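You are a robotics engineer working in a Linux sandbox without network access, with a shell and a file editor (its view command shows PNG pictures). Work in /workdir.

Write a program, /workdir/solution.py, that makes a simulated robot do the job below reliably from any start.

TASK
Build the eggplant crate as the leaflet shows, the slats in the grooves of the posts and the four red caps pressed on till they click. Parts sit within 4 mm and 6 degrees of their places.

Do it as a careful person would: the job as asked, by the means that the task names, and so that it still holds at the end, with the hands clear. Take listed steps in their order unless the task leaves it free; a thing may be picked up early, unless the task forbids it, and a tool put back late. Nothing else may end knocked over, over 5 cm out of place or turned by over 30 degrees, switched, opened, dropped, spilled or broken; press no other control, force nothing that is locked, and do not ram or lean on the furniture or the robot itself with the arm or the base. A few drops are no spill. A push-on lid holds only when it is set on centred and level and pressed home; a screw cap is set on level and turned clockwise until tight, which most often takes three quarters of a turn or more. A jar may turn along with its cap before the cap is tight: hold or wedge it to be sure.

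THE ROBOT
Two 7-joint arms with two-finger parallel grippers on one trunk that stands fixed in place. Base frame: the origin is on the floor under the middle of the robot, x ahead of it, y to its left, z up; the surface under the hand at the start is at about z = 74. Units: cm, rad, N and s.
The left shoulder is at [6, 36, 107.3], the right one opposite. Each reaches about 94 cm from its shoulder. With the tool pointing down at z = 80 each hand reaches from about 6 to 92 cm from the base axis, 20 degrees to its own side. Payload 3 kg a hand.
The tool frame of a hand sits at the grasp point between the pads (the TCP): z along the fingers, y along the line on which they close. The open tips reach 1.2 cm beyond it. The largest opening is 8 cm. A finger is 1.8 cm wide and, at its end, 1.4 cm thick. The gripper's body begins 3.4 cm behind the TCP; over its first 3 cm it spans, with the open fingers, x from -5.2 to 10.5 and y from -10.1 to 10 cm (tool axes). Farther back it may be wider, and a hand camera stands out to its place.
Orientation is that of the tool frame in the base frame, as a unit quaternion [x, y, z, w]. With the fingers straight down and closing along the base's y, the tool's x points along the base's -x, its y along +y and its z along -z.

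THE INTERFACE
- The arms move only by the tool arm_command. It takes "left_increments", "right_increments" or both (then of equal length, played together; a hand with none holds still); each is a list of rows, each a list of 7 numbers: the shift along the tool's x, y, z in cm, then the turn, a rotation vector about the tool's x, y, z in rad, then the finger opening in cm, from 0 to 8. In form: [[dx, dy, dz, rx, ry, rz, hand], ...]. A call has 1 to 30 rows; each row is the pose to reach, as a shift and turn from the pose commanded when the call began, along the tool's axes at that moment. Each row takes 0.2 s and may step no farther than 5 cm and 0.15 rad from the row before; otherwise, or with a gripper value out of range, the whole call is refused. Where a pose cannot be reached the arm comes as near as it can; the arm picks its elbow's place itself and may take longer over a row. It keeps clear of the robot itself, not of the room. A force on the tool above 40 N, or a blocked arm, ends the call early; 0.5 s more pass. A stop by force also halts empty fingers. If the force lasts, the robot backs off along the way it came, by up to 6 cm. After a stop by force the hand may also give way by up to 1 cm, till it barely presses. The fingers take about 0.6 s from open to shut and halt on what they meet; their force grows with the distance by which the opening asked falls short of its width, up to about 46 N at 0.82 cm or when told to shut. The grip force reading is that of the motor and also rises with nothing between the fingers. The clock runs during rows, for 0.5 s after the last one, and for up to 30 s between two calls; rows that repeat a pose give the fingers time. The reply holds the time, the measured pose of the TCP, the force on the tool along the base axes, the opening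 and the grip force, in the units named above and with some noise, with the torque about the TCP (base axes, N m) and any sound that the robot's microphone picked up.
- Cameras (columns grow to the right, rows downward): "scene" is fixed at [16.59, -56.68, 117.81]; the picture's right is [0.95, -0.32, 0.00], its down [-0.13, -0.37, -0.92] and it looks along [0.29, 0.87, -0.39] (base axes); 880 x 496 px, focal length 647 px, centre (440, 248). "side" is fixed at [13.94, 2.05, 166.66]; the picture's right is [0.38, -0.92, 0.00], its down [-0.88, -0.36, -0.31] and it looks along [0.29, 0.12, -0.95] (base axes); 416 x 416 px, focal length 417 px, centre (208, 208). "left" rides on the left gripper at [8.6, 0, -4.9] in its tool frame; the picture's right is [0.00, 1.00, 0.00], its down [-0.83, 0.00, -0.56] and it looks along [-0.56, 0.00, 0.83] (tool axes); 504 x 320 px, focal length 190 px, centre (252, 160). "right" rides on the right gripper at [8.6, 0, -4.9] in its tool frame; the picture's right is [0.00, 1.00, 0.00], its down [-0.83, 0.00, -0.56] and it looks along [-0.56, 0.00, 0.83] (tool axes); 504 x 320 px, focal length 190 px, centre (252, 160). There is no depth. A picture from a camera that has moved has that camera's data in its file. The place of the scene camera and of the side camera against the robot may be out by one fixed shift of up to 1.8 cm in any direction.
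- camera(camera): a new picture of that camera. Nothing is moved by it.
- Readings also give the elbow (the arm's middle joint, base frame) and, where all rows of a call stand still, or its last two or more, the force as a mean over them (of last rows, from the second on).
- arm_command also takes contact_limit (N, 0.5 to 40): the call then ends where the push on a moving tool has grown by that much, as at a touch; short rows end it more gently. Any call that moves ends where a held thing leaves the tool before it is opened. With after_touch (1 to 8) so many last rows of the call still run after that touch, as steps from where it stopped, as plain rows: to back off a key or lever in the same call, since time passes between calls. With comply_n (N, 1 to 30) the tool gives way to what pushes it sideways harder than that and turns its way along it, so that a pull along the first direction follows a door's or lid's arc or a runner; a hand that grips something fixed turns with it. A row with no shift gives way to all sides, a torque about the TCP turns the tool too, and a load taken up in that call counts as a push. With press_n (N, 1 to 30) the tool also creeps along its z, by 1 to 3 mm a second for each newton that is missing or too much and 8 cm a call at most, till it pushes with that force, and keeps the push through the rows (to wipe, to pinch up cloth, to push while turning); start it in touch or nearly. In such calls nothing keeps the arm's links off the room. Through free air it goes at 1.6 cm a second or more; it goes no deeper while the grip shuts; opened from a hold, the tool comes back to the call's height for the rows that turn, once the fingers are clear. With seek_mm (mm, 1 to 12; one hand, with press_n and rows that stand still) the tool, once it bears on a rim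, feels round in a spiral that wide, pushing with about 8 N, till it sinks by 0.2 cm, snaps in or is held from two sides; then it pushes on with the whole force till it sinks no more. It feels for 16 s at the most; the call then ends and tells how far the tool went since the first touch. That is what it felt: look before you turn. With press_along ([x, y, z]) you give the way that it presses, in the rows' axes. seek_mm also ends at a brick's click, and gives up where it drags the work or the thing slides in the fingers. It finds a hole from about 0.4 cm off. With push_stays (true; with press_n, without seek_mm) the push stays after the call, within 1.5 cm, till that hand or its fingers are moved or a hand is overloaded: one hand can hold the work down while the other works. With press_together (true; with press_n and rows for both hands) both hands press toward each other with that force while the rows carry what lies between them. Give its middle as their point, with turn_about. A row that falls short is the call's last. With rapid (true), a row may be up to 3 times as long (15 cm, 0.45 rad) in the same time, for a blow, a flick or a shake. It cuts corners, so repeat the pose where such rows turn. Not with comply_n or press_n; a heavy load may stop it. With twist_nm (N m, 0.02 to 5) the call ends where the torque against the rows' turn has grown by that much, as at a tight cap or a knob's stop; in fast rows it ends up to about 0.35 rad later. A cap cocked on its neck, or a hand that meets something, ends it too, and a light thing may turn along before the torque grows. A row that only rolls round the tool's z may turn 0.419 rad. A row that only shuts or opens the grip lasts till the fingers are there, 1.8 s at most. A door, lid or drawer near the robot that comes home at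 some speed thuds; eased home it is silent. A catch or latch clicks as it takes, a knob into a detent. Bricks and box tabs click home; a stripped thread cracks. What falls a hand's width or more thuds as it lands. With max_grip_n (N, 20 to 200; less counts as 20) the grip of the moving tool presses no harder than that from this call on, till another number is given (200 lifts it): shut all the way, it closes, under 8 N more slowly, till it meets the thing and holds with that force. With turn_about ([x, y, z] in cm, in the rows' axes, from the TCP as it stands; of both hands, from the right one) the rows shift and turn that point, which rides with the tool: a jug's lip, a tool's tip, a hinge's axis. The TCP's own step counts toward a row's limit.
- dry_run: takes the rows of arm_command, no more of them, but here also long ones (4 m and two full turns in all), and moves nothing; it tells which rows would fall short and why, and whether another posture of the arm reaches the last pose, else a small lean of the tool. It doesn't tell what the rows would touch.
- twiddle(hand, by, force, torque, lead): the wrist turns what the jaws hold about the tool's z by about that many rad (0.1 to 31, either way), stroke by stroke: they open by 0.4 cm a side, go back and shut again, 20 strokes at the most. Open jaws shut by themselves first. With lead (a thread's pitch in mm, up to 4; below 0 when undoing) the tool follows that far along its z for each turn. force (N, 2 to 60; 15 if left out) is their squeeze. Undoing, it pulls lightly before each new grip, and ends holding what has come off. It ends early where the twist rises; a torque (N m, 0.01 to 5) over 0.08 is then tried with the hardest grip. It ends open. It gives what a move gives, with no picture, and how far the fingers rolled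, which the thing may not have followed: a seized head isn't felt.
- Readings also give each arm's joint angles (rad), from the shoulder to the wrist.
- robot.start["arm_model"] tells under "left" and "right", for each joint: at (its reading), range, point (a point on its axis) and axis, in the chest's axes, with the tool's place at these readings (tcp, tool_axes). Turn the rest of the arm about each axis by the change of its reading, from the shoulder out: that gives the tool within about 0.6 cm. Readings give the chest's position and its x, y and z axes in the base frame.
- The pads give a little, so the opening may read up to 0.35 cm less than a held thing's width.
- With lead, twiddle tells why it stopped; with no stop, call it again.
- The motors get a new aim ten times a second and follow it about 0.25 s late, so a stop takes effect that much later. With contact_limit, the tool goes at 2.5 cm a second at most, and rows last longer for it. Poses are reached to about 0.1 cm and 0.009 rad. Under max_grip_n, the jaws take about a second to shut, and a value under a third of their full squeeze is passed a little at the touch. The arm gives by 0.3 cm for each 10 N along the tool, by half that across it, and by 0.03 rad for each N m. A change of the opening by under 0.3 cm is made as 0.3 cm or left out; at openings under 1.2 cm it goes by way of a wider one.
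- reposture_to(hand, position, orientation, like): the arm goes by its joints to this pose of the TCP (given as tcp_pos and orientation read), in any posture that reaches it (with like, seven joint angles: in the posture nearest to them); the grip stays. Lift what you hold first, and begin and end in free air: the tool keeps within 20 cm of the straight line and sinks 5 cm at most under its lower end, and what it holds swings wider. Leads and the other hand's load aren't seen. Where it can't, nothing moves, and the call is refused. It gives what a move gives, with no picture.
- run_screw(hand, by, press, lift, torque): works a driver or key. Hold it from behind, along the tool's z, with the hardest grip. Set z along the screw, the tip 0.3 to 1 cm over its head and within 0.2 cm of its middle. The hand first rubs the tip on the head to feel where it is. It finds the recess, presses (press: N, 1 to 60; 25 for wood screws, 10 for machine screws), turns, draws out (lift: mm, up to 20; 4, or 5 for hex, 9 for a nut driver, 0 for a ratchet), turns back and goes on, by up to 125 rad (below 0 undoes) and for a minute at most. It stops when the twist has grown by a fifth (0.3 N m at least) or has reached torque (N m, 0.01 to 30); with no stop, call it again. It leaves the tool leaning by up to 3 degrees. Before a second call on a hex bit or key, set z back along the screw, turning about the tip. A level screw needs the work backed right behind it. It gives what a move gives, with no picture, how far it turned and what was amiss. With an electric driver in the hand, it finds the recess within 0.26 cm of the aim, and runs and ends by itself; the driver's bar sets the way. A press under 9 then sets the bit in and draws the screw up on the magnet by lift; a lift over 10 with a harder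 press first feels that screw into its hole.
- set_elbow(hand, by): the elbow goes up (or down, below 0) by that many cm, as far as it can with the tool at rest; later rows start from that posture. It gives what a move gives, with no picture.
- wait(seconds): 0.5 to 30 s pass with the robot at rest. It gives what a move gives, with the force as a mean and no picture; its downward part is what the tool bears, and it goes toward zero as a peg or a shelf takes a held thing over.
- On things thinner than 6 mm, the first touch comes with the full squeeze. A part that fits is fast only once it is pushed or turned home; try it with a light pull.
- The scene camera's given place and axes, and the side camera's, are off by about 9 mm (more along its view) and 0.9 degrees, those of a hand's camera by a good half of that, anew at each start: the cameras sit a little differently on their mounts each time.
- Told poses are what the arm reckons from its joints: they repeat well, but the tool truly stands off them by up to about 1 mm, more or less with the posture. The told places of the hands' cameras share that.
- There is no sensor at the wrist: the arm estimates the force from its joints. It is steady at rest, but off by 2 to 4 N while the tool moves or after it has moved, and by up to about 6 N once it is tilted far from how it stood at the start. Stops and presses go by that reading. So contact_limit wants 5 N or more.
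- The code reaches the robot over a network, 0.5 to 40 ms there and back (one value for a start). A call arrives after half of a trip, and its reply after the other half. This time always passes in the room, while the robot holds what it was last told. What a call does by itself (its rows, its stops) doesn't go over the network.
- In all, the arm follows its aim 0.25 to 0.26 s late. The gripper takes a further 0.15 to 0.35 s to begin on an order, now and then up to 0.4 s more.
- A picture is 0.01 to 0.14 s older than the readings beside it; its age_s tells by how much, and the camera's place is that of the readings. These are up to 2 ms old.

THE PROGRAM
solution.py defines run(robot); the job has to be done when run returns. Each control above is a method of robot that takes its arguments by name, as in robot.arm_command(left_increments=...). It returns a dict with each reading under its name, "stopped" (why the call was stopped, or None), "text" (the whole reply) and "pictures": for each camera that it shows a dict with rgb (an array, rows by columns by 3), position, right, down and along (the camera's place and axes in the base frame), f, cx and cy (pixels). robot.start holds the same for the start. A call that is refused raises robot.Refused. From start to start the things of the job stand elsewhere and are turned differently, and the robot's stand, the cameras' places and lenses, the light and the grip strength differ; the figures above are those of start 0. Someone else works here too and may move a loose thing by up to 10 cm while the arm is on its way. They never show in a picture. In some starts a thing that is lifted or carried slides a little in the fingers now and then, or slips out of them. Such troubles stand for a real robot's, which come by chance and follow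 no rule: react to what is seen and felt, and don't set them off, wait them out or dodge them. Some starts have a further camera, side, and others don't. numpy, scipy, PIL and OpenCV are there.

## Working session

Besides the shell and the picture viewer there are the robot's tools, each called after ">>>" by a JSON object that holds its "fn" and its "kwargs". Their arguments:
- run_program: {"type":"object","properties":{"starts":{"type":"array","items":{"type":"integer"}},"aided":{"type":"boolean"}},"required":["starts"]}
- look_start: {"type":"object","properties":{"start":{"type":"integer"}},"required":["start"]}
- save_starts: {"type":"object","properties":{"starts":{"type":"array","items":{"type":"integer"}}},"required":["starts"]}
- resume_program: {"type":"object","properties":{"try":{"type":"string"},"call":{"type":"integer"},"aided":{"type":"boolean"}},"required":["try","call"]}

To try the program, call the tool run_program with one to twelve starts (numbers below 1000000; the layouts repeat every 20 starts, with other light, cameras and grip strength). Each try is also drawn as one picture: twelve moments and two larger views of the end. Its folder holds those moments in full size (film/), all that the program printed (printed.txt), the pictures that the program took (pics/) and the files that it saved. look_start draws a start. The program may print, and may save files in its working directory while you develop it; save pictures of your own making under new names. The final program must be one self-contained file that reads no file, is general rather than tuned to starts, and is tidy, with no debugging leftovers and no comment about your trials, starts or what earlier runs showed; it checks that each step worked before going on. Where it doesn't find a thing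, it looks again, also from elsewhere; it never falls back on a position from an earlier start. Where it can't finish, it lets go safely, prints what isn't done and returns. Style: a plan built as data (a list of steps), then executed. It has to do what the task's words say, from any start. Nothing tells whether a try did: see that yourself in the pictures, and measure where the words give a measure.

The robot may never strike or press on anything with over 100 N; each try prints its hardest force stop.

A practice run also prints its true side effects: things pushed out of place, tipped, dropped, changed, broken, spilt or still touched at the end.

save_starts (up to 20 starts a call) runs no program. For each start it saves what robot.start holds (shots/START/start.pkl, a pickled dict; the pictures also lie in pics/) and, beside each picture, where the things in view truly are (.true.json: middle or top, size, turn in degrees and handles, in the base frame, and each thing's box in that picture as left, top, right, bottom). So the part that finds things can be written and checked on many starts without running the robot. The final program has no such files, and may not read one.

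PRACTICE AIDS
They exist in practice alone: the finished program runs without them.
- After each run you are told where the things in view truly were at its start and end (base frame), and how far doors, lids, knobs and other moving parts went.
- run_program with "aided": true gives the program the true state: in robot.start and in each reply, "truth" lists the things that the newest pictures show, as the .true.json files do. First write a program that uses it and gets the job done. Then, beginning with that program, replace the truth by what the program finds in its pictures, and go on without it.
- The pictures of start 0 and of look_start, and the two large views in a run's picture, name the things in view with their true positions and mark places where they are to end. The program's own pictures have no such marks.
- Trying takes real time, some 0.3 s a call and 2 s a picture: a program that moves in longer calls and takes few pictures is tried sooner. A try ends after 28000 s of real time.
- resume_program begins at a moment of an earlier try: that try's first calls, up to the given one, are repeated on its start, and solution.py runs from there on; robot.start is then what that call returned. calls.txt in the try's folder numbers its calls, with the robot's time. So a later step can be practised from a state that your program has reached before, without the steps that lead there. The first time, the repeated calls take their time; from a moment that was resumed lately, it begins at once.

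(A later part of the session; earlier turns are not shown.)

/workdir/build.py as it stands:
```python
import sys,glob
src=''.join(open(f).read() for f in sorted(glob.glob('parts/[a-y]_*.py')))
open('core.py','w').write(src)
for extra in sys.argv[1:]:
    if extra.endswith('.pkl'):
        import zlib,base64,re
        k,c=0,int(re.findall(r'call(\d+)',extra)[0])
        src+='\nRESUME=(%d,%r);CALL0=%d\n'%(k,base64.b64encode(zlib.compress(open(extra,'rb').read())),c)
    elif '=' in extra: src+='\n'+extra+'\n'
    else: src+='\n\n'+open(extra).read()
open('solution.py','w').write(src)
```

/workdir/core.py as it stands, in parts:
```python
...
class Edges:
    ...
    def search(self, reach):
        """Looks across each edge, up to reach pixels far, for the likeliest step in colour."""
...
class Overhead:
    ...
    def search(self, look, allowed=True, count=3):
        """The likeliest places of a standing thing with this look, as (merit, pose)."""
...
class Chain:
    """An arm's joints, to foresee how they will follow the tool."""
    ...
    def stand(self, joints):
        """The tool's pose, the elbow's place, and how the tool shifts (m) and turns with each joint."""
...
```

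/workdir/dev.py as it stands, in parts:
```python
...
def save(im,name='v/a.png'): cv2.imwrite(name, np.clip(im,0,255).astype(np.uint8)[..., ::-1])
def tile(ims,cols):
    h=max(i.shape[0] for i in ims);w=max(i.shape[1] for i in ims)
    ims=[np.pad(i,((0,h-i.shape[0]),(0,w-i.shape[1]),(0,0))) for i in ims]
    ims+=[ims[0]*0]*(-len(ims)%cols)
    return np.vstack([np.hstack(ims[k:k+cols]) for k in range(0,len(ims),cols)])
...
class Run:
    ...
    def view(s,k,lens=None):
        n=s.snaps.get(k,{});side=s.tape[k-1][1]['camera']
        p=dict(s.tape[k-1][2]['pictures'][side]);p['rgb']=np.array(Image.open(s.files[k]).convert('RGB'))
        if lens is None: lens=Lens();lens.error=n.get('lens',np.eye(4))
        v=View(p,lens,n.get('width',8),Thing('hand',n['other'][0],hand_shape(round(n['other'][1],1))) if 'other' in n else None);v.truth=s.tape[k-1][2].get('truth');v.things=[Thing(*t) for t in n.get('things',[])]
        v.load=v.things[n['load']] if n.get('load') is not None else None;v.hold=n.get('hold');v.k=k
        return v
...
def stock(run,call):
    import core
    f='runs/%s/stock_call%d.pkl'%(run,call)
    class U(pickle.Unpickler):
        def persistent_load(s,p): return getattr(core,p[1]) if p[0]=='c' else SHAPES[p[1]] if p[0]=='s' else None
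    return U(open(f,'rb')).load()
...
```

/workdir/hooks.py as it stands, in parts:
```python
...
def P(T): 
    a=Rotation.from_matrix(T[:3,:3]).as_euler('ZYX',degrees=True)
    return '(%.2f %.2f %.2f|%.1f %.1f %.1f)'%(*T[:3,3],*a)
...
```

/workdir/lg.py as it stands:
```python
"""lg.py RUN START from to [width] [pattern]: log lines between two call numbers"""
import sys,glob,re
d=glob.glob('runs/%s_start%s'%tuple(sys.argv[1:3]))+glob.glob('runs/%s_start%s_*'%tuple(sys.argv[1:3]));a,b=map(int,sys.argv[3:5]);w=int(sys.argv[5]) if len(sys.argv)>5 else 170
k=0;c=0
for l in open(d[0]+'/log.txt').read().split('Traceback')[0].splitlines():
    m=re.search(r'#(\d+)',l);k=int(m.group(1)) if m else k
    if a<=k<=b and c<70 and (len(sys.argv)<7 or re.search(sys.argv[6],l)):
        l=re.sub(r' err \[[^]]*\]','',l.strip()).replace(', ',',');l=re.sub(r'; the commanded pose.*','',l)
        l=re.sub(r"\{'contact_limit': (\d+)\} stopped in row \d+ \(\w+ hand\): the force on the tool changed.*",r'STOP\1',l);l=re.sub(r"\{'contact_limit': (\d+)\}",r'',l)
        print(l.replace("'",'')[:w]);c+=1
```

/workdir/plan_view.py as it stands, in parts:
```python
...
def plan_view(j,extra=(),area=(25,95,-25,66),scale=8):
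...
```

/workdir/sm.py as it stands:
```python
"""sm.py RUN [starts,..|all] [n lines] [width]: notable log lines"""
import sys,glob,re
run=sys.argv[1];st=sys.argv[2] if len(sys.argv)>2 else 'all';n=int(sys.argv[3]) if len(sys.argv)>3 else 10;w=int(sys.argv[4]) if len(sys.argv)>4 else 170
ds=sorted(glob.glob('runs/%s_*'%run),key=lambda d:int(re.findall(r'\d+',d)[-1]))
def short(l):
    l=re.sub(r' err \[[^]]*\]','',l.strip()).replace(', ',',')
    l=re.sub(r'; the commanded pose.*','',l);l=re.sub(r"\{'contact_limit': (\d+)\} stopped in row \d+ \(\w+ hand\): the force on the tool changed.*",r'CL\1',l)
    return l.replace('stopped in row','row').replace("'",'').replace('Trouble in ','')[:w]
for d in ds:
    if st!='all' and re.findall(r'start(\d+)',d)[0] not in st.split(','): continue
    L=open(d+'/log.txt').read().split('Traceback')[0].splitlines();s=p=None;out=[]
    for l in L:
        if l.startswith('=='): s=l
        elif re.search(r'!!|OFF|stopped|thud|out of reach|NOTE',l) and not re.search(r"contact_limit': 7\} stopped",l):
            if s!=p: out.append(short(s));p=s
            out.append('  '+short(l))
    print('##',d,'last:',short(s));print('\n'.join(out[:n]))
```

```bash
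cd /workdir && cat > t45.py <<'E'
import glob,re,numpy as np,pickle
from core import *
n=0;out=[]
for d in sorted(glob.glob('runs/0[012]*_start*')):
    try: start,tape=pickle.load(open(d+'/tape.pkl','rb'))
    except Exception: continue
    w0=None;prev=8
    for k,(name,kw,r) in enumerate(tape):
        if name!='arm_command' or 'left_increments' not in kw: continue
        w=r['left_grip_width'];ask=kw['left_increments'][-1][6]
        if ask==0 and w0 is None: w0=w;k0=k;t0=r['clock'];n+=1;z0=r['left_tcp_pos'][2]
        elif ask==0 and abs(w-w0)>0.025 and 'left the tool' not in r['text']:
            out.append('%s #%d +%d calls %.1fs dz %.1f w %.2f->%.2f'%(d[5:],k+1,k-k0,r['clock']-t0,r['left_tcp_pos'][2]-z0,w0,w));w0=w
        elif ask>0: w0=None
print(n,len(out));print('\n'.join(o for o in out if 'calls' in o and int(re.search(r'\+(\d+)',o).group(1))<6))
E
python t45.py | cut -c1-130 | tail -70
```

```text
755 28
010_start9 #78 +2 calls 6.4s dz 11.9 w 0.69->0.00
010_start9 #91 +1 calls 1.9s dz 2.5 w 0.69->0.63
012_start9 #41 +3 calls 7.5s dz 15.7 w 2.40->0.00
013_start8 #104 +2 calls 6.6s dz 11.8 w 0.72->0.68
013_start9 #106 +2 calls 6.3s dz 11.8 w 0.69->0.63
013_start9 #287 +2 calls 5.5s dz 12.7 w 3.03->3.00
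013_start9 #325 +2 calls 5.9s dz 12.7 w 3.03->3.00
014_start1 #219 +3 calls 5.5s dz 21.7 w 0.70->0.00
014_start11 #35 +1 calls 1.9s dz 2.5 w 2.41->2.29
014_start11 #37 +3 calls 4.8s dz 15.7 w 2.29->0.00
014_start12 #215 +3 calls 5.2s dz 21.7 w 0.70->0.00
014_start5 #236 +3 calls 9.2s dz 21.6 w 0.70->0.00
015_start12 #105 +2 calls 7.8s dz 11.9 w 0.65->0.62
017_start14 #455 +4 calls 5.4s dz 13.7 w 3.04->0.00
017_start14 #536 +4 calls 5.6s dz 16.8 w 3.04->0.00
018_start14 #353 +4 calls 5.6s dz 14.3 w 3.04->0.00
018_start49 #88 +3 calls 5.3s dz 2.5 w 2.42->2.39
018_start51 #157 +4 calls 5.6s dz 14.2 w 0.69->0.00
020_start13 #248 +4 calls 5.4s dz 12.6 w 0.69->0.00
020_start13 #579 +1 calls 1.9s dz 2.5 w 3.06->3.01
020_start2 #91 +1 calls 1.9s dz 2.5 w 2.39->2.34
020_start4 #105 +1 calls 1.9s dz 2.5 w 2.39->2.34
020_start4 #338 +1 calls 1.9s dz 2.4 w 0.70->0.55
020_start51 #48 +1 calls 2.0s dz 2.6 w 2.40->2.34
```

```bash
cd /workdir && cat t43.py; python - <<'E' 2>&1 | cut -c1-220
from dev import *
R=Run('020_start3')
print(R.snaps[max(R.snaps)]['wall'])
for k in range(562,575):
    n,kw,r=R.tape[k-1]
    if 'left_elbow' in r and n!='camera': print(k,n,len(kw.get('left_increments',[])),r['left_tcp_pos'],r['left_elbow'],r['left_joint angles'],kw.get('like') and np.round(kw['like'],2))
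    else: print(k,n)
E
```

```text
from dev import *
import sys
def rows_to_poses(aim,rows): return [aim@twist(np.array(r[:6])) for r in rows]
def pose_of(r,s='left'): return frame(Rotation.from_quat(r[s+'_orientation']).as_matrix(), r[s+'_tcp_pos'])
def cases(d):
    start,tape=pickle.load(open(d+'/tape.pkl','rb'));ch=Chain(start,'left');prev=start
    for k,(n,kw,r) in enumerate(tape):
        if n=='arm_command' and 'left_increments' in kw:
            yield k+1,ch,np.array(prev['left_joint angles']),rows_to_poses(pose_of(prev),kw['left_increments']),r
        if 'left_joint angles' in r: prev=r
if __name__=='__main__':
    for k,ch,q,poses,r in cases('runs/020_start41'):
        if k==376:
            print(q.round(2),ch.low.round(2),ch.high.round(2))
            for i,T in enumerate(poses):
                q=ch.reach(q,T);print(i+1,np.round(coordinates(T)).tolist(),q.round(2),ch.stand(q)[1].round(1))
            print(r['left_joint angles'],r['left_elbow'])
[-1.66533454e-16  1.00000000e+00  5.80441721e+01]
562 arm_command 15 [49.24, 34.37, 91.19] [12.19, 40.4, 139.09] [-1.997, 0.159, 2.023, 2.639, -0.576, 0.564, -1.58] None
563 camera
564 dry_run
565 arm_command 4 [49.24, 34.37, 91.19] [12.19, 40.4, 139.09] [-1.997, 0.159, 2.023, 2.639, -0.576, 0.564, -1.58] None
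566 reposture_to 0 [49.31, 34.35, 91.08] [12.31, 39.6, 139.19] [-2.049, 0.134, 2.079, 2.639, -0.539, 0.55, -1.606] [-2.18  0.11  2.22  2.64 -0.49  0.53 -1.64]
567 reposture_to 0 [49.33, 34.4, 91.09] [12.21, 38.31, 139.31] [-2.239, 0.105, 2.274, 2.644, -0.475, 0.532, -1.651] [-2.39  0.09  2.43  2.65 -0.44  0.52 -1.68]
568 arm_command 23 [37.36, 31.53, 92.39] [4.11, 46.52, 138.19] [-2.318, 0.468, 2.375, 2.833, -0.384, 0.878, 0.415] None
569 camera
570 arm_command 4 [37.36, 31.53, 92.39] [4.11, 46.52, 138.19] [-2.318, 0.468, 2.375, 2.833, -0.384, 0.878, 0.415] None
571 reposture_to 0 [37.34, 31.5, 92.41] [3.89, 45.41, 138.49] [-2.379, 0.449, 2.443, 2.836, -0.337, 0.864, 0.387] [-2.49  0.41  2.56  2.84 -0.26  0.85  0.33]
572 reposture_to 0 [37.36, 31.52, 92.41] [4.11, 46.51, 138.21] [-2.32, 0.469, 2.377, 2.833, -0.382, 0.876, 0.422] [-2.66  0.38  2.76  2.84 -0.16  0.83  0.25]
573 arm_command 16 [38.02, 32.64, 92.34] [3.2, 46.9, 137.87] [-2.386, 0.476, 2.316, 2.845, -0.178, 0.805, 0.946] None
574 arm_command 7 [37.99, 32.73, 92.72] [2.79, 45.89, 138.19] [-2.449, 0.464, 2.389, 2.843, -0.138, 0.817, 0.916] None
```

```bash
cd /workdir && cat > t46.py <<'E'
from dev import *
for d in sorted(glob.glob('runs/01[4-9]*_start*')+glob.glob('runs/02*_start*')):
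    try: start,tape=pickle.load(open(d+'/tape.pkl','rb'));sn=pickle.load(open(d+'/snaps.pkl','rb'))
    except Exception: continue
    if not sn: continue
    wall=sn[max(sn)]['wall'];low=[];last=-99;sw=0
    for k,(n,kw,r) in enumerate(tape):
        if n=='reposture_to': last=k;sw+=tape[k-1][0]!=n
        if n in('arm_command','reposture_to'):
            gap=wall[2]-np.dot(r['left_elbow'][:2],wall[:2]);lean='leant' in r['text']
            if gap<13 or lean: low.append('#%d %.1f%s%s'%(k+1,gap,'S'*(k-last<3),'!'*lean))
    print(d[5:],'wall %.0f'%wall[2],'swings',sw,' '.join(low[:9]))
E
python t46.py 2>&1 | cut -c1-170 | awk 'NF>5'
```

```text
014_start0 wall 53 swings 0 #236 10.0!
014_start1 wall 53 swings 0 #199 12.3 #200 12.5
014_start10 wall 53 swings 0 #343 10.9
014_start12 wall 53 swings 0 #216 12.6 #217 10.9!
014_start7 wall 53 swings 0 #261 12.4 #272 12.6 #273 12.8 #274 12.8 #275 12.9 #280 11.0! #281 9.8! #282 10.8!
018_start41 wall 53 swings 9 #52 11.2S! #53 12.3S! #54 12.3S! #55 11.2S! #56 12.3S! #57 10.3S! #58 11.1S! #60 12.7 #63 12.7
020_start3 wall 58 swings 18 #568 11.5S #570 11.5 #571 12.6S #572 11.5S #573 11.1S! #574 12.2S! #575 12.1 #577 12.2S #578 12.1S!
020_start41 wall 53 swings 17 #376 10.5S! #377 9.7S! #379 41.4!
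020_start45 wall 58 swings 24 #386 12.2S! #387 11.1S! #389 12.2! #390 11.1! #392 14.9! #400 11.9S #402 11.9
020_start46 wall 53 swings 58 #1071 12.8S #1074 12.8
```

```bash
cd /workdir && cat > t47.py <<'E'
from dev import *
E=[]
for d in sorted(glob.glob('runs/01[5-9]*_start*')+glob.glob('runs/02*_start*')):
    try: start,tape=pickle.load(open(d+'/tape.pkl','rb'))
    except Exception: continue
    ch={s:Chain(start,s) for s in('left','right')};prev=start
    for k,(n,kw,r) in enumerate(tape):
        if n=='reposture_to':
            s=kw['hand'];like=np.array(kw['like']);q=np.array(r[s+'_joint angles']);q0=np.array(prev[s+'_joint angles'])
            e=np.linalg.norm(ch[s].stand(like)[1]-r[s+'_elbow']);m=np.linalg.norm(ch[s].stand(like)[1]-prev[s+'_elbow'])
            E.append((e,m,d[5:],k+1,s,like.round(2),q.round(2),r['clock']-prev['clock']))
        if 'left_joint angles' in r: prev=r
e=np.array([x[0] for x in E]);print(len(e),np.percentile(e,[10,50,75,90,99]).round(1),np.percentile([x[1] for x in E],[10,50,90]).round(1))
for x in E[::12]: print('%.1f %.1f'%x[:2],*x[2:])
print(ch['left'].low.round(2),ch['left'].high.round(2))
E
python t47.py 2>&1 | cut -c1-200 | head -50
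```

```text
849 [0.1 0.5 1.2 2.  5.8] [1.8 3.8 6.5]
0.1 3.7 015_start0 24 right [ 0.01 -0.63 -0.23  2.71  0.02  0.96 -1.07] [ 0.02 -0.62 -0.23  2.71  0.02  0.96 -1.06] 1.0
0.1 2.3 015_start12 117 left [ 0.12  0.38  0.26  2.17 -0.4   0.72 -0.86] [ 0.11  0.38  0.26  2.17 -0.4   0.72 -0.86] 1.099999999999966
1.8 4.4 015_start16 85 right [-0.92 -0.75  0.63  2.67  0.64  1.15 -1.57] [-0.85 -0.72  0.57  2.67  0.6   1.12 -1.53] 0.9000000000000057
0.1 3.7 017_start0 34 right [ 0.01 -0.63 -0.23  2.71  0.02  0.96 -1.07] [ 0.02 -0.63 -0.24  2.71  0.01  0.96 -1.06] 1.1000000000000085
0.2 3.4 017_start0 107 right [ 0.03 -0.63 -0.25  2.71  0.    0.96 -1.05] [ 0.03 -0.63 -0.25  2.71  0.    0.96 -1.05] 1.0
2.4 6.5 017_start0 422 right [ 0.97 -1.24 -1.02  2.63 -0.88  1.37 -0.33] [ 0.93 -1.18 -1.    2.64 -0.83  1.32 -0.37] 1.1000000000000227
0.1 1.5 017_start14 480 left [-0.12  0.22  0.46  1.69 -0.01  1.5   0.35] [-0.1   0.22  0.44  1.69 -0.01  1.5   0.34] 1.1000000000000227
0.1 3.9 017_start7 181 right [-0.22 -0.61 -0.    2.7   0.19  0.97 -1.2 ] [-0.22 -0.61 -0.01  2.7   0.18  0.98 -1.19] 1.0
0.5 5.2 018_start14 75 right [ 0.59 -0.84 -0.77  2.69 -0.47  1.06 -0.67] [ 0.61 -0.85 -0.78  2.68 -0.49  1.07 -0.65] 0.9000000000000057
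1.1 5.5 018_start14 313 right [ 2.08  0.83 -2.4   2.65  0.74  1.23 -1.65] [ 2.05  0.85 -2.38  2.65  0.77  1.25 -1.68] 0.8999999999999773
0.7 8.5 018_start17 77 right [ 1.05 -1.36 -1.04  2.62 -0.96  1.47 -0.27] [ 1.04 -1.34 -1.04  2.62 -0.95  1.45 -0.27] 1.0999999999999943
2.6 8.1 018_start17 166 right [ 1.   -1.27 -1.03  2.63 -0.9   1.39 -0.31] [ 0.95 -1.21 -1.01  2.64 -0.86  1.33 -0.35] 1.0
0.1 4.5 018_start18 119 right [ 0.41 -0.74 -0.62  2.7  -0.31  1.   -0.8 ] [ 0.42 -0.74 -0.61  2.7  -0.31  1.   -0.8 ] 1.0
0.3 2.7 018_start18 392 left [-0.18  0.68  0.5   1.7  -0.31  1.03  0.44] [-0.19  0.69  0.52  1.69 -0.32  1.03  0.45] 1.0
0.1 3.7 018_start19 76 right [ 0.42 -0.74 -0.62  2.7  -0.31  1.   -0.8 ] [ 0.42 -0.74 -0.62  2.7  -0.31  1.   -0.8 ] 0.9000000000000057
0.1 1.5 018_start41 41 right [-0.11  0.18  0.79  2.4  -0.74  0.75 -1.01] [-0.12  0.18  0.8   2.4  -0.75  0.75 -1.  ] 1.0999999999999943
0.4 3.3 018_start41 65 left [ 0.08 -0.55  0.29  2.95  0.26  0.91  0.13] [ 0.1  -0.55  0.27  2.95  0.25  0.91  0.14] 1.0
1.2 3.9 018_start41 94 left [-1.96 -0.35  2.12  1.68  0.34  1.55  0.09] [-1.91 -0.39  2.04  1.68  0.38  1.56  0.06] 0.9000000000000057
2.3 7.7 018_start45 98 right [ 0.93 -1.18 -1.    2.64 -0.83  1.31 -0.38] [ 0.88 -1.12 -0.98  2.65 -0.78  1.26 -0.41] 1.0
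1.7 4.0 018_start45 466 right [ 0.81 -1.03 -0.93  2.66 -0.7   1.19 -0.48] [ 0.77 -0.99 -0.9   2.67 -0.66  1.16 -0.52] 0.8999999999999773
0.1 4.1 018_start46 80 right [-0.58 -0.64  0.33  2.69  0.42  1.03 -1.39] [-0.57 -0.64  0.33  2.69  0.42  1.03 -1.38] 1.1000000000000227
0.5 1.0 018_start49 109 left [ 0.54  0.15 -0.47  2.47  0.13  0.62 -0.04] [ 0.44  0.15 -0.38  2.47  0.1   0.62 -0.02] 1.0
0.2 3.4 018_start50 76 right [-0.1  -0.61 -0.12  2.71  0.1   0.96 -1.13] [-0.11 -0.61 -0.12  2.71  0.1   0.96 -1.13] 1.0
1.0 3.3 018_start50 225 right [-0.66 -0.66  0.4   2.7   0.48  1.05 -1.44] [-0.71 -0.67  0.44  2.7   0.51  1.06 -1.46] 1.0
1.8 4.8 018_start50 441 right [-0.96 -0.77  0.66  2.67  0.68  1.17 -1.6 ] [-0.9  -0.74  0.61  2.68  0.64  1.14 -1.57] 0.8999999999999773
0.2 2.1 018_start51 149 left [ 0.28  0.85  0.17  1.35 -0.82  1.28 -0.92] [ 0.29  0.85  0.15  1.35 -0.8   1.28 -0.92] 1.0
0.3 2.3 018_start51 502 left [-0.21  0.44  0.23  1.94 -0.24  0.82 -0.88] [-0.24  0.45  0.26  1.94 -0.25  0.83 -0.87] 1.0
0.5 3.6 018_start7 181 right [-0.49 -0.62  0.25  2.7   0.36  1.01 -1.34] [-0.52 -0.63  0.27  2.7   0.38  1.02 -1.36] 1.099999999999966
0.3 3.7 020_start0 98 right [-0.4  -0.62  0.16  2.7   0.3   1.   -1.29] [-0.41 -0.62  0.18  2.7   0.31  1.   -1.3 ] 1.0
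0.2 2.2 020_start0 202 left [-0.02  0.4   0.57  2.12 -0.15  0.83  0.69] [-0.01  0.4   0.55  2.12 -0.14  0.83  0.69] 1.0
0.3 7.6 020_start0 361 left [-0.37 -0.94  1.3   2.77  0.9   1.01 -1.97] [-0.37 -0.93  1.3   2.77  0.89  1.   -1.95] 1.1000000000000227
0.9 4.9 020_start12 149 right [ 0.58 -0.83 -0.76  2.69 -0.46  1.05 -0.68] [ 0.55 -0.81 -0.74  2.69 -0.44  1.04 -0.7 ] 0.9000000000000341
0.8 6.0 020_start13 76 right [ 0.72 -0.94 -0.87  2.67 -0.61  1.13 -0.56] [ 0.74 -0.96 -0.89  2.67 -0.63  1.14 -0.54] 1.0
0.4 2.1 020_start13 222 left [-0.18  0.34 -0.03  1.99 -0.07  1.2  -3.32] [-0.21  0.34 -0.    2.   -0.08  1.19 -3.31] 1.1000000000000227
3.1 6.9 020_start15 77 right [ 1.21 -1.61 -1.05  2.59 -1.1   1.7  -0.15] [ 1.15 -1.53 -1.05  2.6  -1.06  1.62 -0.18] 0.9000000000000057
0.5 3.8 020_start15 285 right [ 0.5  -0.78 -0.69  2.69 -0.39  1.02 -0.74] [ 0.48 -0.77 -0.68  2.7  -0.37  1.02 -0.75] 1.0
1.0 4.2 020_start18 99 right [ 0.58 -0.83 -0.76  2.69 -0.46  1.05 -0.68] [ 0.55 -0.81 -0.73  2.69 -0.43  1.04 -0.71] 0.9000000000000057
0.5 8.4 020_start18 478 right [ 1.02 -1.32 -1.03  2.62 -0.93  1.43 -0.29] [ 1.03 -1.33 -1.04  2.62 -0.94  1.44 -0.29] 1.1000000000000227
0.1 2.2 020_start2 230 left [ 0.31  0.35  0.45  2.25 -1.12  0.48 -1.43] [ 0.32  0.35  0.45  2.25 -1.12  0.48 -1.44] 1.0
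0.5 8.5 020_start2 323 right [ 1.08 -1.4  -1.04  2.62 -0.98  1.5  -0.25] [ 1.08 -1.41 -1.04  2.62 -1.    1.51 -0.24] 1.1000000000000227
0.5 3.4 020_start2 459 right [-0.44 -0.62  0.2   2.7   0.33  1.01 -1.31] [-0.42 -0.62  0.18  2.7   0.31  1.   -1.3 ] 1.0
0.7 8.6 020_start3 96 right [ 1.08 -1.4  -1.04  2.61 -0.99  1.5  -0.25] [ 1.09 -1.42 -1.04  2.62 -1.    1.52 -0.24] 1.1999999999999886
0.1 1.4 020_start3 183 left [ 0.23 -0.19  0.13  2.95 -0.07  0.45 -0.62] [ 0.22 -0.19  0.15  2.95 -0.05  0.45 -0.63] 1.099999999999966
0.3 2.2 020_start3 413 left [-0.56 -0.28  0.54  2.82  0.12  0.61 -1.18] [-0.52 -0.28  0.51  2.82  0.1   0.61 -1.16] 1.099999999999909
0.2 3.3 020_start3 445 left [-0.32 -0.39  0.89  2.78  0.11  0.9  -0.81] [-0.31 -0.39  0.88  2.78  0.11  0.9  -0.8 ] 1.1000000000000227
5.9 4.7 020_start3 572 left [-2.66  0.38  2.76  2.84 -0.16  0.83  0.25] [-2.32  0.47  2.38  2.83 -0.38  0.88  0.42] 0.8999999999998636
3.1 7.2 020_start4 207 right [ 1.21 -1.61 -1.04  2.59 -1.1   1.7  -0.15] [ 1.16 -1.53 -1.05  2.6  -1.06  1.62 -0.18] 0.8999999999999773
0.2 1.1 020_start4 498 left [ 0.19  0.17 -0.09  2.26  0.1   0.92  0.21] [ 0.16  0.17 -0.07  2.26  0.1   0.92  0.21] 1.1000000000000227
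0.3 1.5 020_start41 271 left [ 0.68  0.22 -0.42  1.69  0.16  1.51  0.22] [ 0.63  0.22 -0.38  1.69  0.15  1.51  0.23] 1.1000000000000227
```

```bash
cd /workdir && python sm.py 020 45 60 230 2>&1 | head -60; python - <<'E' 2>&1 | cut -c1-220
from dev import *
R=Run('020_start45')
for k in range(382,393):
    n,kw,r=R.tape[k-1]
    if 'left_elbow' in r and n!='camera': print(k,n,len(kw.get('left_increments',[])),r['left_tcp_pos'],r['left_elbow'],r['left_joint angles'],kw.get('like') and np.round(kw['like'],2))
    else: print(k,n)
E
```

```text
## runs/020_start45 last: == clear_hands #612 t 1229
== fit_part (post,-1,-1) #45 t 213
  NOTE drop post 0.49
  !! fit_part the post slipped out of the fingers
== take_stock #53 t 227
  truth #57 OFF corner post [47.9,23.3,77.0] d[7.8,0.4,-3.1] tilt 90
  NOTE stock: missing [] astray [(cap,[31.3,14.0,75.1],11),(post,[47.8,23.2,77.1],90)]
== fit_part (post,-1,-1) #108 t 299
  NOTE   choose 8.1 rack w2.4   post (43.65 23.33 77.10|-91.2 -0.8 -90.0) at [49,23,79,179,0,10] put [39,18,81,-180,1,-80] open 3.7 2.1s
  !! fit_part the left hand has no free way
== recover #114 t 309
  !! recover the left hand has no free way
== recover #115 t 311
  !! recover the left hand has no free way
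== recover #116 t 313
  !! recover the left hand has no free way
== recover #117 t 317
  #128 l (38.45 17.52 80.95|-179.8 80.2 -0.2) w 2.31 F [-3.09,-3.64,7.4] ey 12 CL9
== take_stock #132 t 336
  !! take_stock the left elbow cannot swing round
  !! recover the left elbow cannot swing round
== take_stock #135 t 350
  !! take_stock the left elbow cannot swing round
  !! recover the left elbow cannot swing round
== take_stock #139 t 361
  NOTE stock: missing [] astray []
== fit_part (short slat,1,0) #331 t 712
  #350 l (51.12 10.23 79.27|2.2 4.9 0.2) w 0.63 F [-1.52,-0.03,0.84] ey 14 CL9
== slide long rack  #377 t 805
  #386 l (45.30 31.73 87.84|-85.7 -6.3 0.5) w 3.0 F [-0.7,0.5,1.8] ey 46  the left forearm leant on something,up to 41 N | row 6 (left hand): the arm was blocked (forearm on something outside)
  !! slide the left hand stopped on its way
  !! shift_rack the left hand stopped on its way
  !! fit_part the left hand stopped on its way
== take_stock #386 t 813
  #387 l (45.27 31.67 89.19|-85.8 -6.1 0.5) w 3.0 F [-0.3,-0.3,1.7] ey 47  the left forearm leant on something,up to 32 N | row 3 (left hand): the arm was blocked (forearm on something outside)
  #389 l (45.17 31.59 89.47|-86.2 -5.6 0.5) w 7.99 F [-0.4,0.3,1.8] ey 46  the left forearm leant on something,up to 40 N | row 2 (left hand): the arm was blocked (forearm on something outside)
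  !! take_stock the left hand stopped on its way
  !! recover the left hand stopped on its way
== take_stock #389 t 815
  #390 l (45.14 31.45 90.72|-86.2 -5.5 0.6) w 7.99 F [0.2,-0.1,1.1] ey 47  the left forearm leant on something,up to 16 N | row 3 (left hand): the arm was blocked (forearm on something outside)
  NOTE stock: missing [] astray []
== fit_part (cap,-1,-1) #547 t 1081
  #561 l (46.25 29.12 86.47|2.1 4.6 -0.1) w 3.04 F [-0.4,-1.1,2.4] ey 29 CL9
== fit_part (cap,1,1) #611 t 1225
  !! fit_part the left hand has no free way
382 reposture_to 0 [46.53, 21.62, 89.65] [13.7, 32.91, 138.91] [-1.419, -0.003, 1.792, 2.576, -0.253, 0.648, -0.958] [-1.54 -0.    1.91  2.58 -0.25  0.65 -0.96]
383 reposture_to 0 [46.53, 21.62, 89.65] [13.7, 32.91, 138.91] [-1.419, -0.003, 1.792, 2.576, -0.253, 0.648, -0.958] [-1.75 -0.    2.12  2.58 -0.25  0.65 -0.96]
384 reposture_to 0 [46.53, 21.62, 89.65] [13.7, 32.91, 138.91] [-1.419, -0.003, 1.792, 2.576, -0.253, 0.648, -0.958] [-1.96 -0.    2.33  2.58 -0.26  0.65 -0.96]
385 reposture_to 0 [46.56, 21.63, 89.55] [13.6, 32.69, 138.91] [-1.417, -0.01, 1.792, 2.576, -0.241, 0.644, -0.967] [-2.17 -0.    2.55  2.58 -0.26  0.65 -0.96]
386 arm_command 12 [45.3, 31.73, 87.84] [12.71, 45.91, 137.69] [-1.733, 0.311, 1.696, 2.742, -0.456, 0.468, -1.117] None
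387 arm_command 7 [45.27, 31.67, 89.19] [11.41, 47.0, 137.59] [-1.833, 0.354, 1.796, 2.738, -0.492, 0.524, -1.087] None
388 dry_run
389 arm_command 19 [45.17, 31.59, 89.47] [11.09, 45.9, 138.0] [-1.883, 0.328, 1.866, 2.742, -0.443, 0.525, -1.121] None
390 arm_command 7 [45.14, 31.45, 90.72] [10.02, 47.01, 137.81] [-1.941, 0.374, 1.929, 2.735, -0.476, 0.579, -1.091] None
391 dry_run
392 arm_command 19 [42.19, 31.59, 93.42] [7.67, 43.19, 139.11] [-2.262, 0.321, 2.347, 2.684, -0.271, 0.883, 0.321] None
```

```bash
cd /workdir && python lg.py 020 45 108 136 200 '^ *#|NOTE|!!' 2>&1 | head -40; python - <<'E' 2>&1 | cut -c1-260
from dev import *
R=Run('020_start45')
for k in list(range(112,122))+list(range(128,140))+[609,610,611,612]:
    n,kw,r=R.tape[k-1]
    if 'left_elbow' in r and n!='camera': print(k,n,len(kw.get('left_increments',[])),r['left_tcp_pos'],r['left_elbow'],r['left_joint angles'],kw.get('like') and np.round(kw['like'],2))
    else: print(k,n,r['text'][:150] if n=='dry_run' else '')
E
```

```text
NOTE   choose 8.1 rack w2.4   post (43.65 23.33 77.10|-91.2 -0.8 -90.0) at [49,23,79,179,0,10] put [39,18,81,-180,1,-80] open 3.7 2.1s
#110 l (48.61 23.26 83.70|178.9 -10.1 -0.0) w 3.73 F [0.26,0.32,1.51] ey 25
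#112 l (48.83 23.24 78.76|178.9 -10.1 -0.0) w 3.73 F [0.74,0.2,0.76] ey 22 
#113 l (48.82 23.24 78.76|178.9 -10.1 -0.0) w 2.31 F [0.87,0.21,0.44] ey 22
#114 l (48.85 23.24 81.28|178.9 -10.1 -0.0) w 2.31 F [0.79,0.5,0.84] ey 23
!! Trouble in fit_part the left hand has no free way
#115 l (48.82 23.28 84.25|178.9 -10.1 -0.0) w 2.31 F [-0.01,-0.25,1.31] ey 25
!! Trouble in recover the left hand has no free way
#116 l (48.83 23.22 87.28|178.9 -10.1 -0.0) w 2.31 F [-0.91,0.77,0.52] ey 28
!! Trouble in recover the left hand has no free way
#117 l (48.89 23.25 90.26|178.9 -10.1 -0.0) w 2.31 F [-0.01,0.72,1.57] ey 30
!! Trouble in recover the left hand has no free way
#118 l (48.89 23.26 93.28|178.9 -10.1 -0.0) w 2.31 F [-0.08,-0.85,1.03] ey 34
#119 l (48.88 23.26 93.27|178.9 -10.1 -0.0) w 2.31 F [0.01,-1.06,1.09] ey 34
#122 l (38.53 17.59 83.61|179.6 80.2 -0.6) w 2.31 F [-3.06,-3.28,2.03] ey 16
#124 r (42.06 7.03 89.80|100.1 -34.9 -0.1) w 7.99 F [-1.18,1.66,1.1] ey -20
#127 l (38.54 17.51 82.73|-178.7 80.5 0.7) w 2.31 F [-3.1,-2.99,0.52] ey 15
#128 l (38.45 17.52 80.95|-179.8 80.2 -0.2) w 2.31 F [-3.09,-3.64,7.4] ey 12 STOP9
#129 l (38.45 17.52 80.95|-179.9 80.2 -0.1) w 3.5 F [-2.67,-3.45,3.12] ey 12
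#130 l (38.43 17.51 86.97|-179.8 80.2 -0.2) w 3.5 F [-1.53,-2.48,3.0] ey 13
#133 l (38.41 17.56 92.92|-179.8 80.2 -0.2) w 3.5 F [-3.06,-3.31,2.44] ey 15
#134 r (42.03 -41.97 106.06|49.9 -10.0 -0.1) w 7.99 F [-0.48,0.54,0.38] ey -47
#135 l (38.36 17.56 93.90|179.6 80.2 -0.6) w 7.99 F [-2.03,-2.7,2.79] ey 16
!! Trouble in take_stock the left elbow cannot swing round
!! Trouble in recover the left elbow cannot swing round
#136 l (38.38 17.55 99.89|179.7 80.1 -0.6) w 7.99 F [-1.43,-3.72,1.18] ey 18
112 arm_command 12 [48.83, 23.24, 78.76] [21.1, 22.01, 132.7] [-2.155, -0.461, 2.508, 2.409, 0.597, 0.611, -3.316] None
113 arm_command 5 [48.82, 23.24, 78.76] [21.1, 22.01, 132.7] [-2.155, -0.461, 2.508, 2.409, 0.597, 0.611, -3.316] None
114 arm_command 7 [48.85, 23.24, 81.28] [19.61, 23.29, 134.1] [-2.101, -0.391, 2.438, 2.426, 0.522, 0.651, -3.264] None
115 arm_command 6 [48.82, 23.28, 84.25] [18.01, 25.2, 135.68] [-2.037, -0.304, 2.353, 2.442, 0.422, 0.698, -3.194] None
116 arm_command 6 [48.83, 23.22, 87.28] [16.37, 27.6, 137.11] [-1.974, -0.211, 2.272, 2.449, 0.307, 0.752, -3.112] None
117 arm_command 6 [48.89, 23.25, 90.26] [15.12, 30.49, 138.2] [-1.922, -0.11, 2.204, 2.443, 0.185, 0.812, -3.023] None
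118 arm_command 6 [48.89, 23.26, 93.28] [13.99, 33.69, 138.91] [-1.89, -0.002, 2.166, 2.429, 0.059, 0.881, -2.927] None
119 arm_command 4 [48.88, 23.26, 93.27] [13.99, 33.69, 138.91] [-1.89, -0.002, 2.166, 2.429, 0.059, 0.881, -2.927] None
120 reposture_to 0 [48.87, 23.14, 93.36] [13.9, 33.81, 138.91] [-1.888, 0.002, 2.166, 2.429, 0.056, 0.883, -2.923] [-1.68 -0.    1.95  2.43  0.06  0.88 -2.92]
121 reposture_to 0 [48.87, 23.15, 93.36] [13.9, 33.81, 138.91] [-1.888, 0.002, 2.166, 2.429, 0.056, 0.883, -2.923] [-1.46 -0.    1.74  2.43  0.06  0.88 -2.92]
128 arm_command 11 [38.45, 17.52, 80.95] [6.01, 12.12, 129.48] [-1.356, -0.607, 2.484, 2.798, -2.035, 1.134, 0.297] None
129 arm_command 5 [38.45, 17.52, 80.95] [6.01, 12.12, 129.48] [-1.356, -0.607, 2.484, 2.798, -2.035, 1.134, 0.297] None
130 arm_command 7 [38.43, 17.51, 86.97] [-12.91, 12.9, 120.5] [-0.621, -1.056, 1.904, 2.833, -2.009, 0.483, 0.483] None
131 camera 
132 camera 
133 arm_command 7 [38.41, 17.56, 92.92] [-17.81, 15.38, 116.2] [-0.45, -1.253, 1.689, 2.845, -2.229, 0.209, 0.641] None
134 arm_command 0 [38.4, 17.55, 92.93] [-17.79, 15.49, 116.18] [-0.449, -1.253, 1.689, 2.845, -2.227, 0.209, 0.639] None
135 arm_command 4 [38.36, 17.56, 93.9] [-17.91, 15.9, 116.8] [-0.433, -1.246, 1.646, 2.852, -2.253, 0.201, 0.627] None
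136 arm_command 7 [38.38, 17.55, 99.89] [-18.8, 18.0, 118.61] [-0.358, -1.25, 1.403, 2.857, -2.428, 0.108, 0.59] None
137 arm_command 4 [38.37, 17.55, 99.89] [-18.8, 18.0, 118.61] [-0.358, -1.25, 1.403, 2.857, -2.428, 0.108, 0.59] None
138 reposture_to 0 [38.48, 17.48, 99.89] [-18.0, 19.49, 122.01] [-0.325, -1.152, 1.323, 2.897, -2.285, 0.187, 0.351] [-0.33 -1.16  1.33  2.89 -2.29  0.18  0.37]
139 reposture_to 0 [38.47, 17.49, 99.89] [-17.69, 20.19, 123.29] [-0.307, -1.114, 1.292, 2.911, -2.241, 0.22, 0.274] [-0.27 -1.05  1.24  2.93 -2.18  0.27  0.17]
609 arm_command 7 [46.89, 10.14, 91.56] [25.6, 34.89, 133.41] [-0.23, 0.435, 0.735, 2.03, 0.028, 1.311, 0.557] None
610 camera 
611 camera 
612 arm_command 0 [46.88, 10.15, 91.56] [25.6, 34.89, 133.41] [-0.23, 0.435, 0.735, 2.03, 0.028, 1.311, 0.557] None
```

```bash
cd /workdir && python sm.py 020 51 14 230 2>&1 | head -16; ls runs/020_start51/stock* runs/018_start51/stock* | head -20; cat plan_view.py t41.py
```

```text
## runs/020_start51 last: == clear_hands #667 t 1198
== fit_part (post,-1,-1) #42 t 196
  #56 l (73.10 9.77 86.96|-7.6 3.2 -0.3) w 2.34 F [-2.6,-0.3,1.1] ey 26 CL9
== fit_part (short slat,1,1) #290 t 742
  NOTE drop short slat 0.62
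  !! fit_part the short slat slipped out of the fingers
== take_stock #299 t 762
  truth #303 OFF short slat [78.6,14.9,74.3] d[11.8,4.6,-3.7] tilt 90
  NOTE stock: missing [] astray [(short slat,[78.6,14.8,74.4],88)]
== fit_part (short slat,1,1) #337 t 833
  NOTE choose: none [(short slat,(80.78 14.66 74.31|85.0 0.1 -88.4))]
== unbuild short slat #337 t 834
  !! fit_part no short slat can be brought to its place
== take_stock #337 t 835
  NOTE stock: missing [] astray [(short slat,[78.6,14.8,74.4],89)]
runs/018_start51/stock_call187.pkl
runs/018_start51/stock_call303.pkl
runs/018_start51/stock_call337.pkl
runs/018_start51/stock_call371.pkl
runs/018_start51/stock_call402.pkl
runs/018_start51/stock_call436.pkl
runs/018_start51/stock_call470.pkl
runs/018_start51/stock_call504.pkl
runs/018_start51/stock_call535.pkl
runs/020_start51/stock_call337.pkl
runs/020_start51/stock_call376.pkl
runs/020_start51/stock_call415.pkl
runs/020_start51/stock_call457.pkl
runs/020_start51/stock_call499.pkl
runs/020_start51/stock_call541.pkl
runs/020_start51/stock_call583.pkl
runs/020_start51/stock_call625.pkl
runs/020_start51/stock_call667.pkl
from dev import *
def plan_view(j,extra=(),area=(25,95,-25,66),scale=8):
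    rel=j.relief();h=rel.heights-TABLE
    c0=rel.cells(np.array([[area[0],area[2]],[area[1],area[3]]]))
    h=h[c0[0,0]:c0[1,0],c0[0,1]:c0[1,1]]
    im=cv2.applyColorMap((np.sqrt(h/12).clip(0,1)*255).astype(np.uint8),cv2.COLORMAP_VIRIDIS)[...,::-1].copy()
    def px(p): c=rel.cells(np.atleast_2d(p))-c0[0];return c[:,::-1].astype(np.int32)
    for p in j.parts:
        if j.astray(p): cv2.polylines(im,[cv2.convexHull(px(apply(p.pose,p.shape.corners)))],True,(255,0,0),1)
    for pts in extra: cv2.polylines(im,[cv2.convexHull(px(pts))],True,(255,255,255),1)
    cv2.line(im,tuple(px([[area[0],j.wall[2]]])[0].tolist()),tuple(px([[area[1],j.wall[2]]])[0].tolist()),(255,255,255),1)
    e=getattr(j,'edge',25);cv2.line(im,tuple(px([[e,area[2]]])[0].tolist()),tuple(px([[e,area[3]]])[0].tolist()),(255,255,255),1)
    return im[::-1,::-1]
if __name__=='__main__':
    import sys
    j=stock(sys.argv[1],int(sys.argv[2]));save(plan_view(j))
from dev import *
import sys
j=stock(sys.argv[1],int(sys.argv[2]));j.edge=float(sys.argv[3])
class Stop(Exception): pass
def travel(goal,*a,**k): print('travel',np.round(coordinates(goal),1)); raise Stop
j.left.travel=travel
for p in j.parts:
    if j.astray(p):
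        print(p.kind,P(p.pose));t=time.time()
        print(show(j,j.choose([p],j.spare_seats(p),True)),'%.1f'%(time.time()-t))
        try: print(j.drag(p))
        except Stop: 
            tb=sys.exc_info()[2].tb_next;print([T[:2,3].tolist() for T in tb.tb_frame.f_locals['way']])
        print('%.1f'%(time.time()-t))
```

```bash
cd /workdir && python build.py >/dev/null 2>&1; python - <<'E' 2>&1 | tail -5
from plan_view import *
a=plan_view(stock('020_start51',337));b=plan_view(stock('018_start51',187))
R=Run('020_start51');k=[k for k in R.calls if k<=337][-3]
save(tile([a,b,R.view(k).rgb],3)[:, :a.shape[1]*2+504])
j=stock('020_start51',337);print({k:P(t.pose) for k,t in j.fixtures.items()})
E
```

```text
{'floor': '(68.06 19.73 74.03|82.1 0.1 -0.1)', 'long rack': '(66.57 43.46 73.98|-160.1 0.0 -0.1)', 'short rack': '(68.90 -5.54 74.01|20.0 0.0 -0.0)', 'post rack': '(54.55 18.85 74.00|1.7 -0.2 -0.0)', 'leaflet': '(82.52 22.59 74.01|-8.1 -0.0 0.0)'}
```

View /workdir/v/a.png

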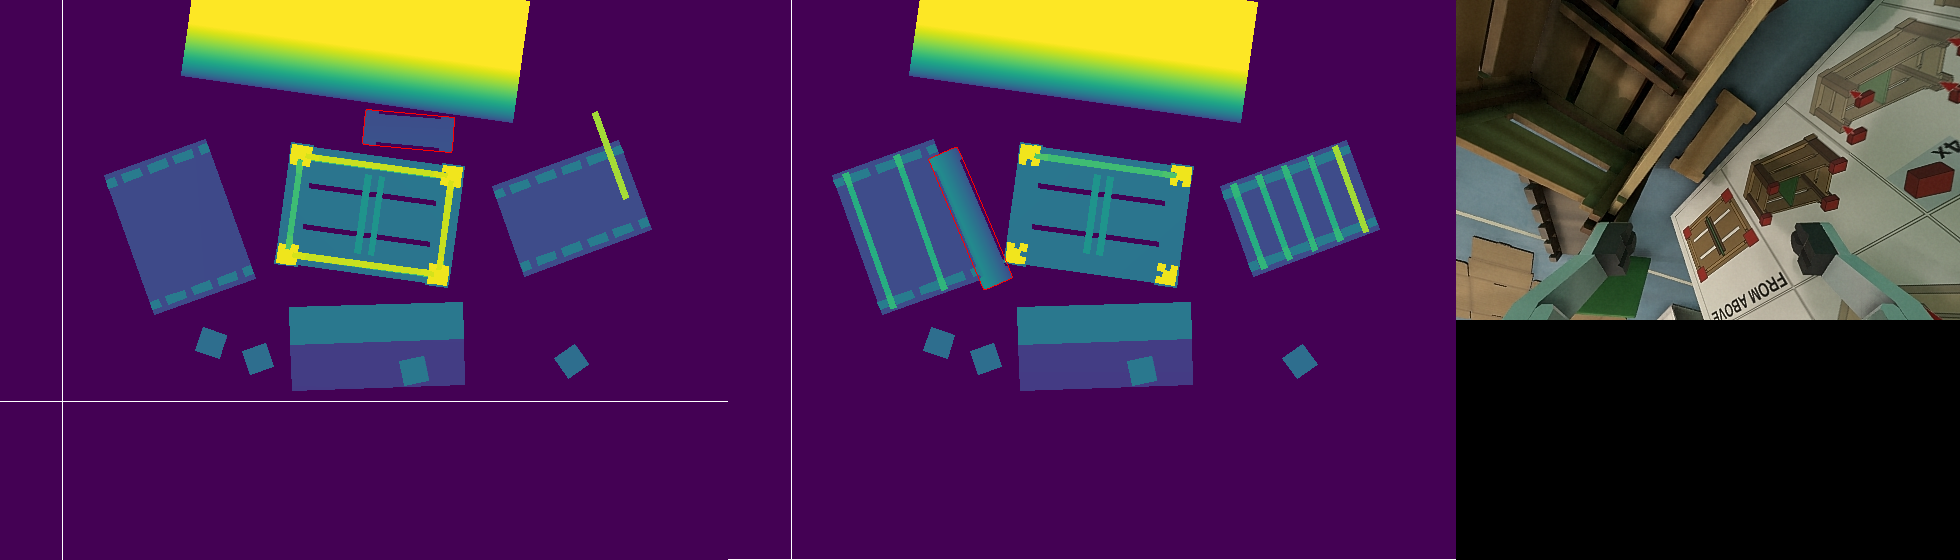

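```bash
cd /workdir && cat slips.py; python slips.py 8 2>&1 | cut -c1-200 | tail -30
```

```text
import glob,pickle,re,sys,numpy as np
for d in sorted(glob.glob('runs/0*')):
    if int(d[5:8])<int(sys.argv[1]): continue
    try: start,tape=pickle.load(open(d+'/tape.pkl','rb'))
    except Exception as e: continue
    t0=None;p0=None;n=0
    for k,(name,kw,r) in enumerate(tape):
        if name!='arm_command' or 'left_increments' not in kw: continue
        if kw['left_increments'][0][6]==0 and p0 is None: t0,p0,w=r['clock'],np.array(r['left_tcp_pos']),r['left_grip_width'];n+=1
        if 'left the tool' in r['text'] and 'INJECTED' not in r['text'] and p0 is not None:
            p=np.array(r['left_tcp_pos']);print(d[5:],'#%d'%(k+1),'grasp',n,'w',w,'after %.1fs'%(r['clock']-t0),'moved',(p-p0).round(1),re.search(r'row \d+',r['text']).group(0),len(kw['left_increments']))
        if kw['left_increments'][0][6]>0: p0=None
010_start9 #77 grasp 5 w 0.69 after 1.9s moved [-0.1  0.   2.5] row 7 7
012_start9 #40 grasp 2 w 2.4 after 5.0s moved [24.7 16.1  3.8] row 13 15
014_start1 #218 grasp 13 w 0.7 after 3.2s moved [ 0.1  0.1 12.2] row 4 20
014_start11 #36 grasp 1 w 2.41 after 3.1s moved [-0.1  0.  10.8] row 3 22
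014_start12 #214 grasp 12 w 0.7 after 2.9s moved [-0.1 -0.  12.2] row 4 14
014_start5 #235 grasp 14 w 0.7 after 6.9s moved [ 1.8 22.  12.2] row 20 20
017_start14 #454 grasp 17 w 3.04 after 3.5s moved [0.3 4.6 7.7] row 6 28
017_start14 #535 grasp 20 w 3.04 after 3.7s moved [ 4.2  2.1 10.8] row 7 21
018_start14 #352 grasp 16 w 3.04 after 3.7s moved [0.3 6.4 8.4] row 7 28
018_start51 #156 grasp 6 w 0.69 after 3.7s moved [-0.3 -1.7  8.2] row 6 24
020_start13 #247 grasp 7 w 0.69 after 3.4s moved [ 4.1 -2.9  6.6] row 6 26
```

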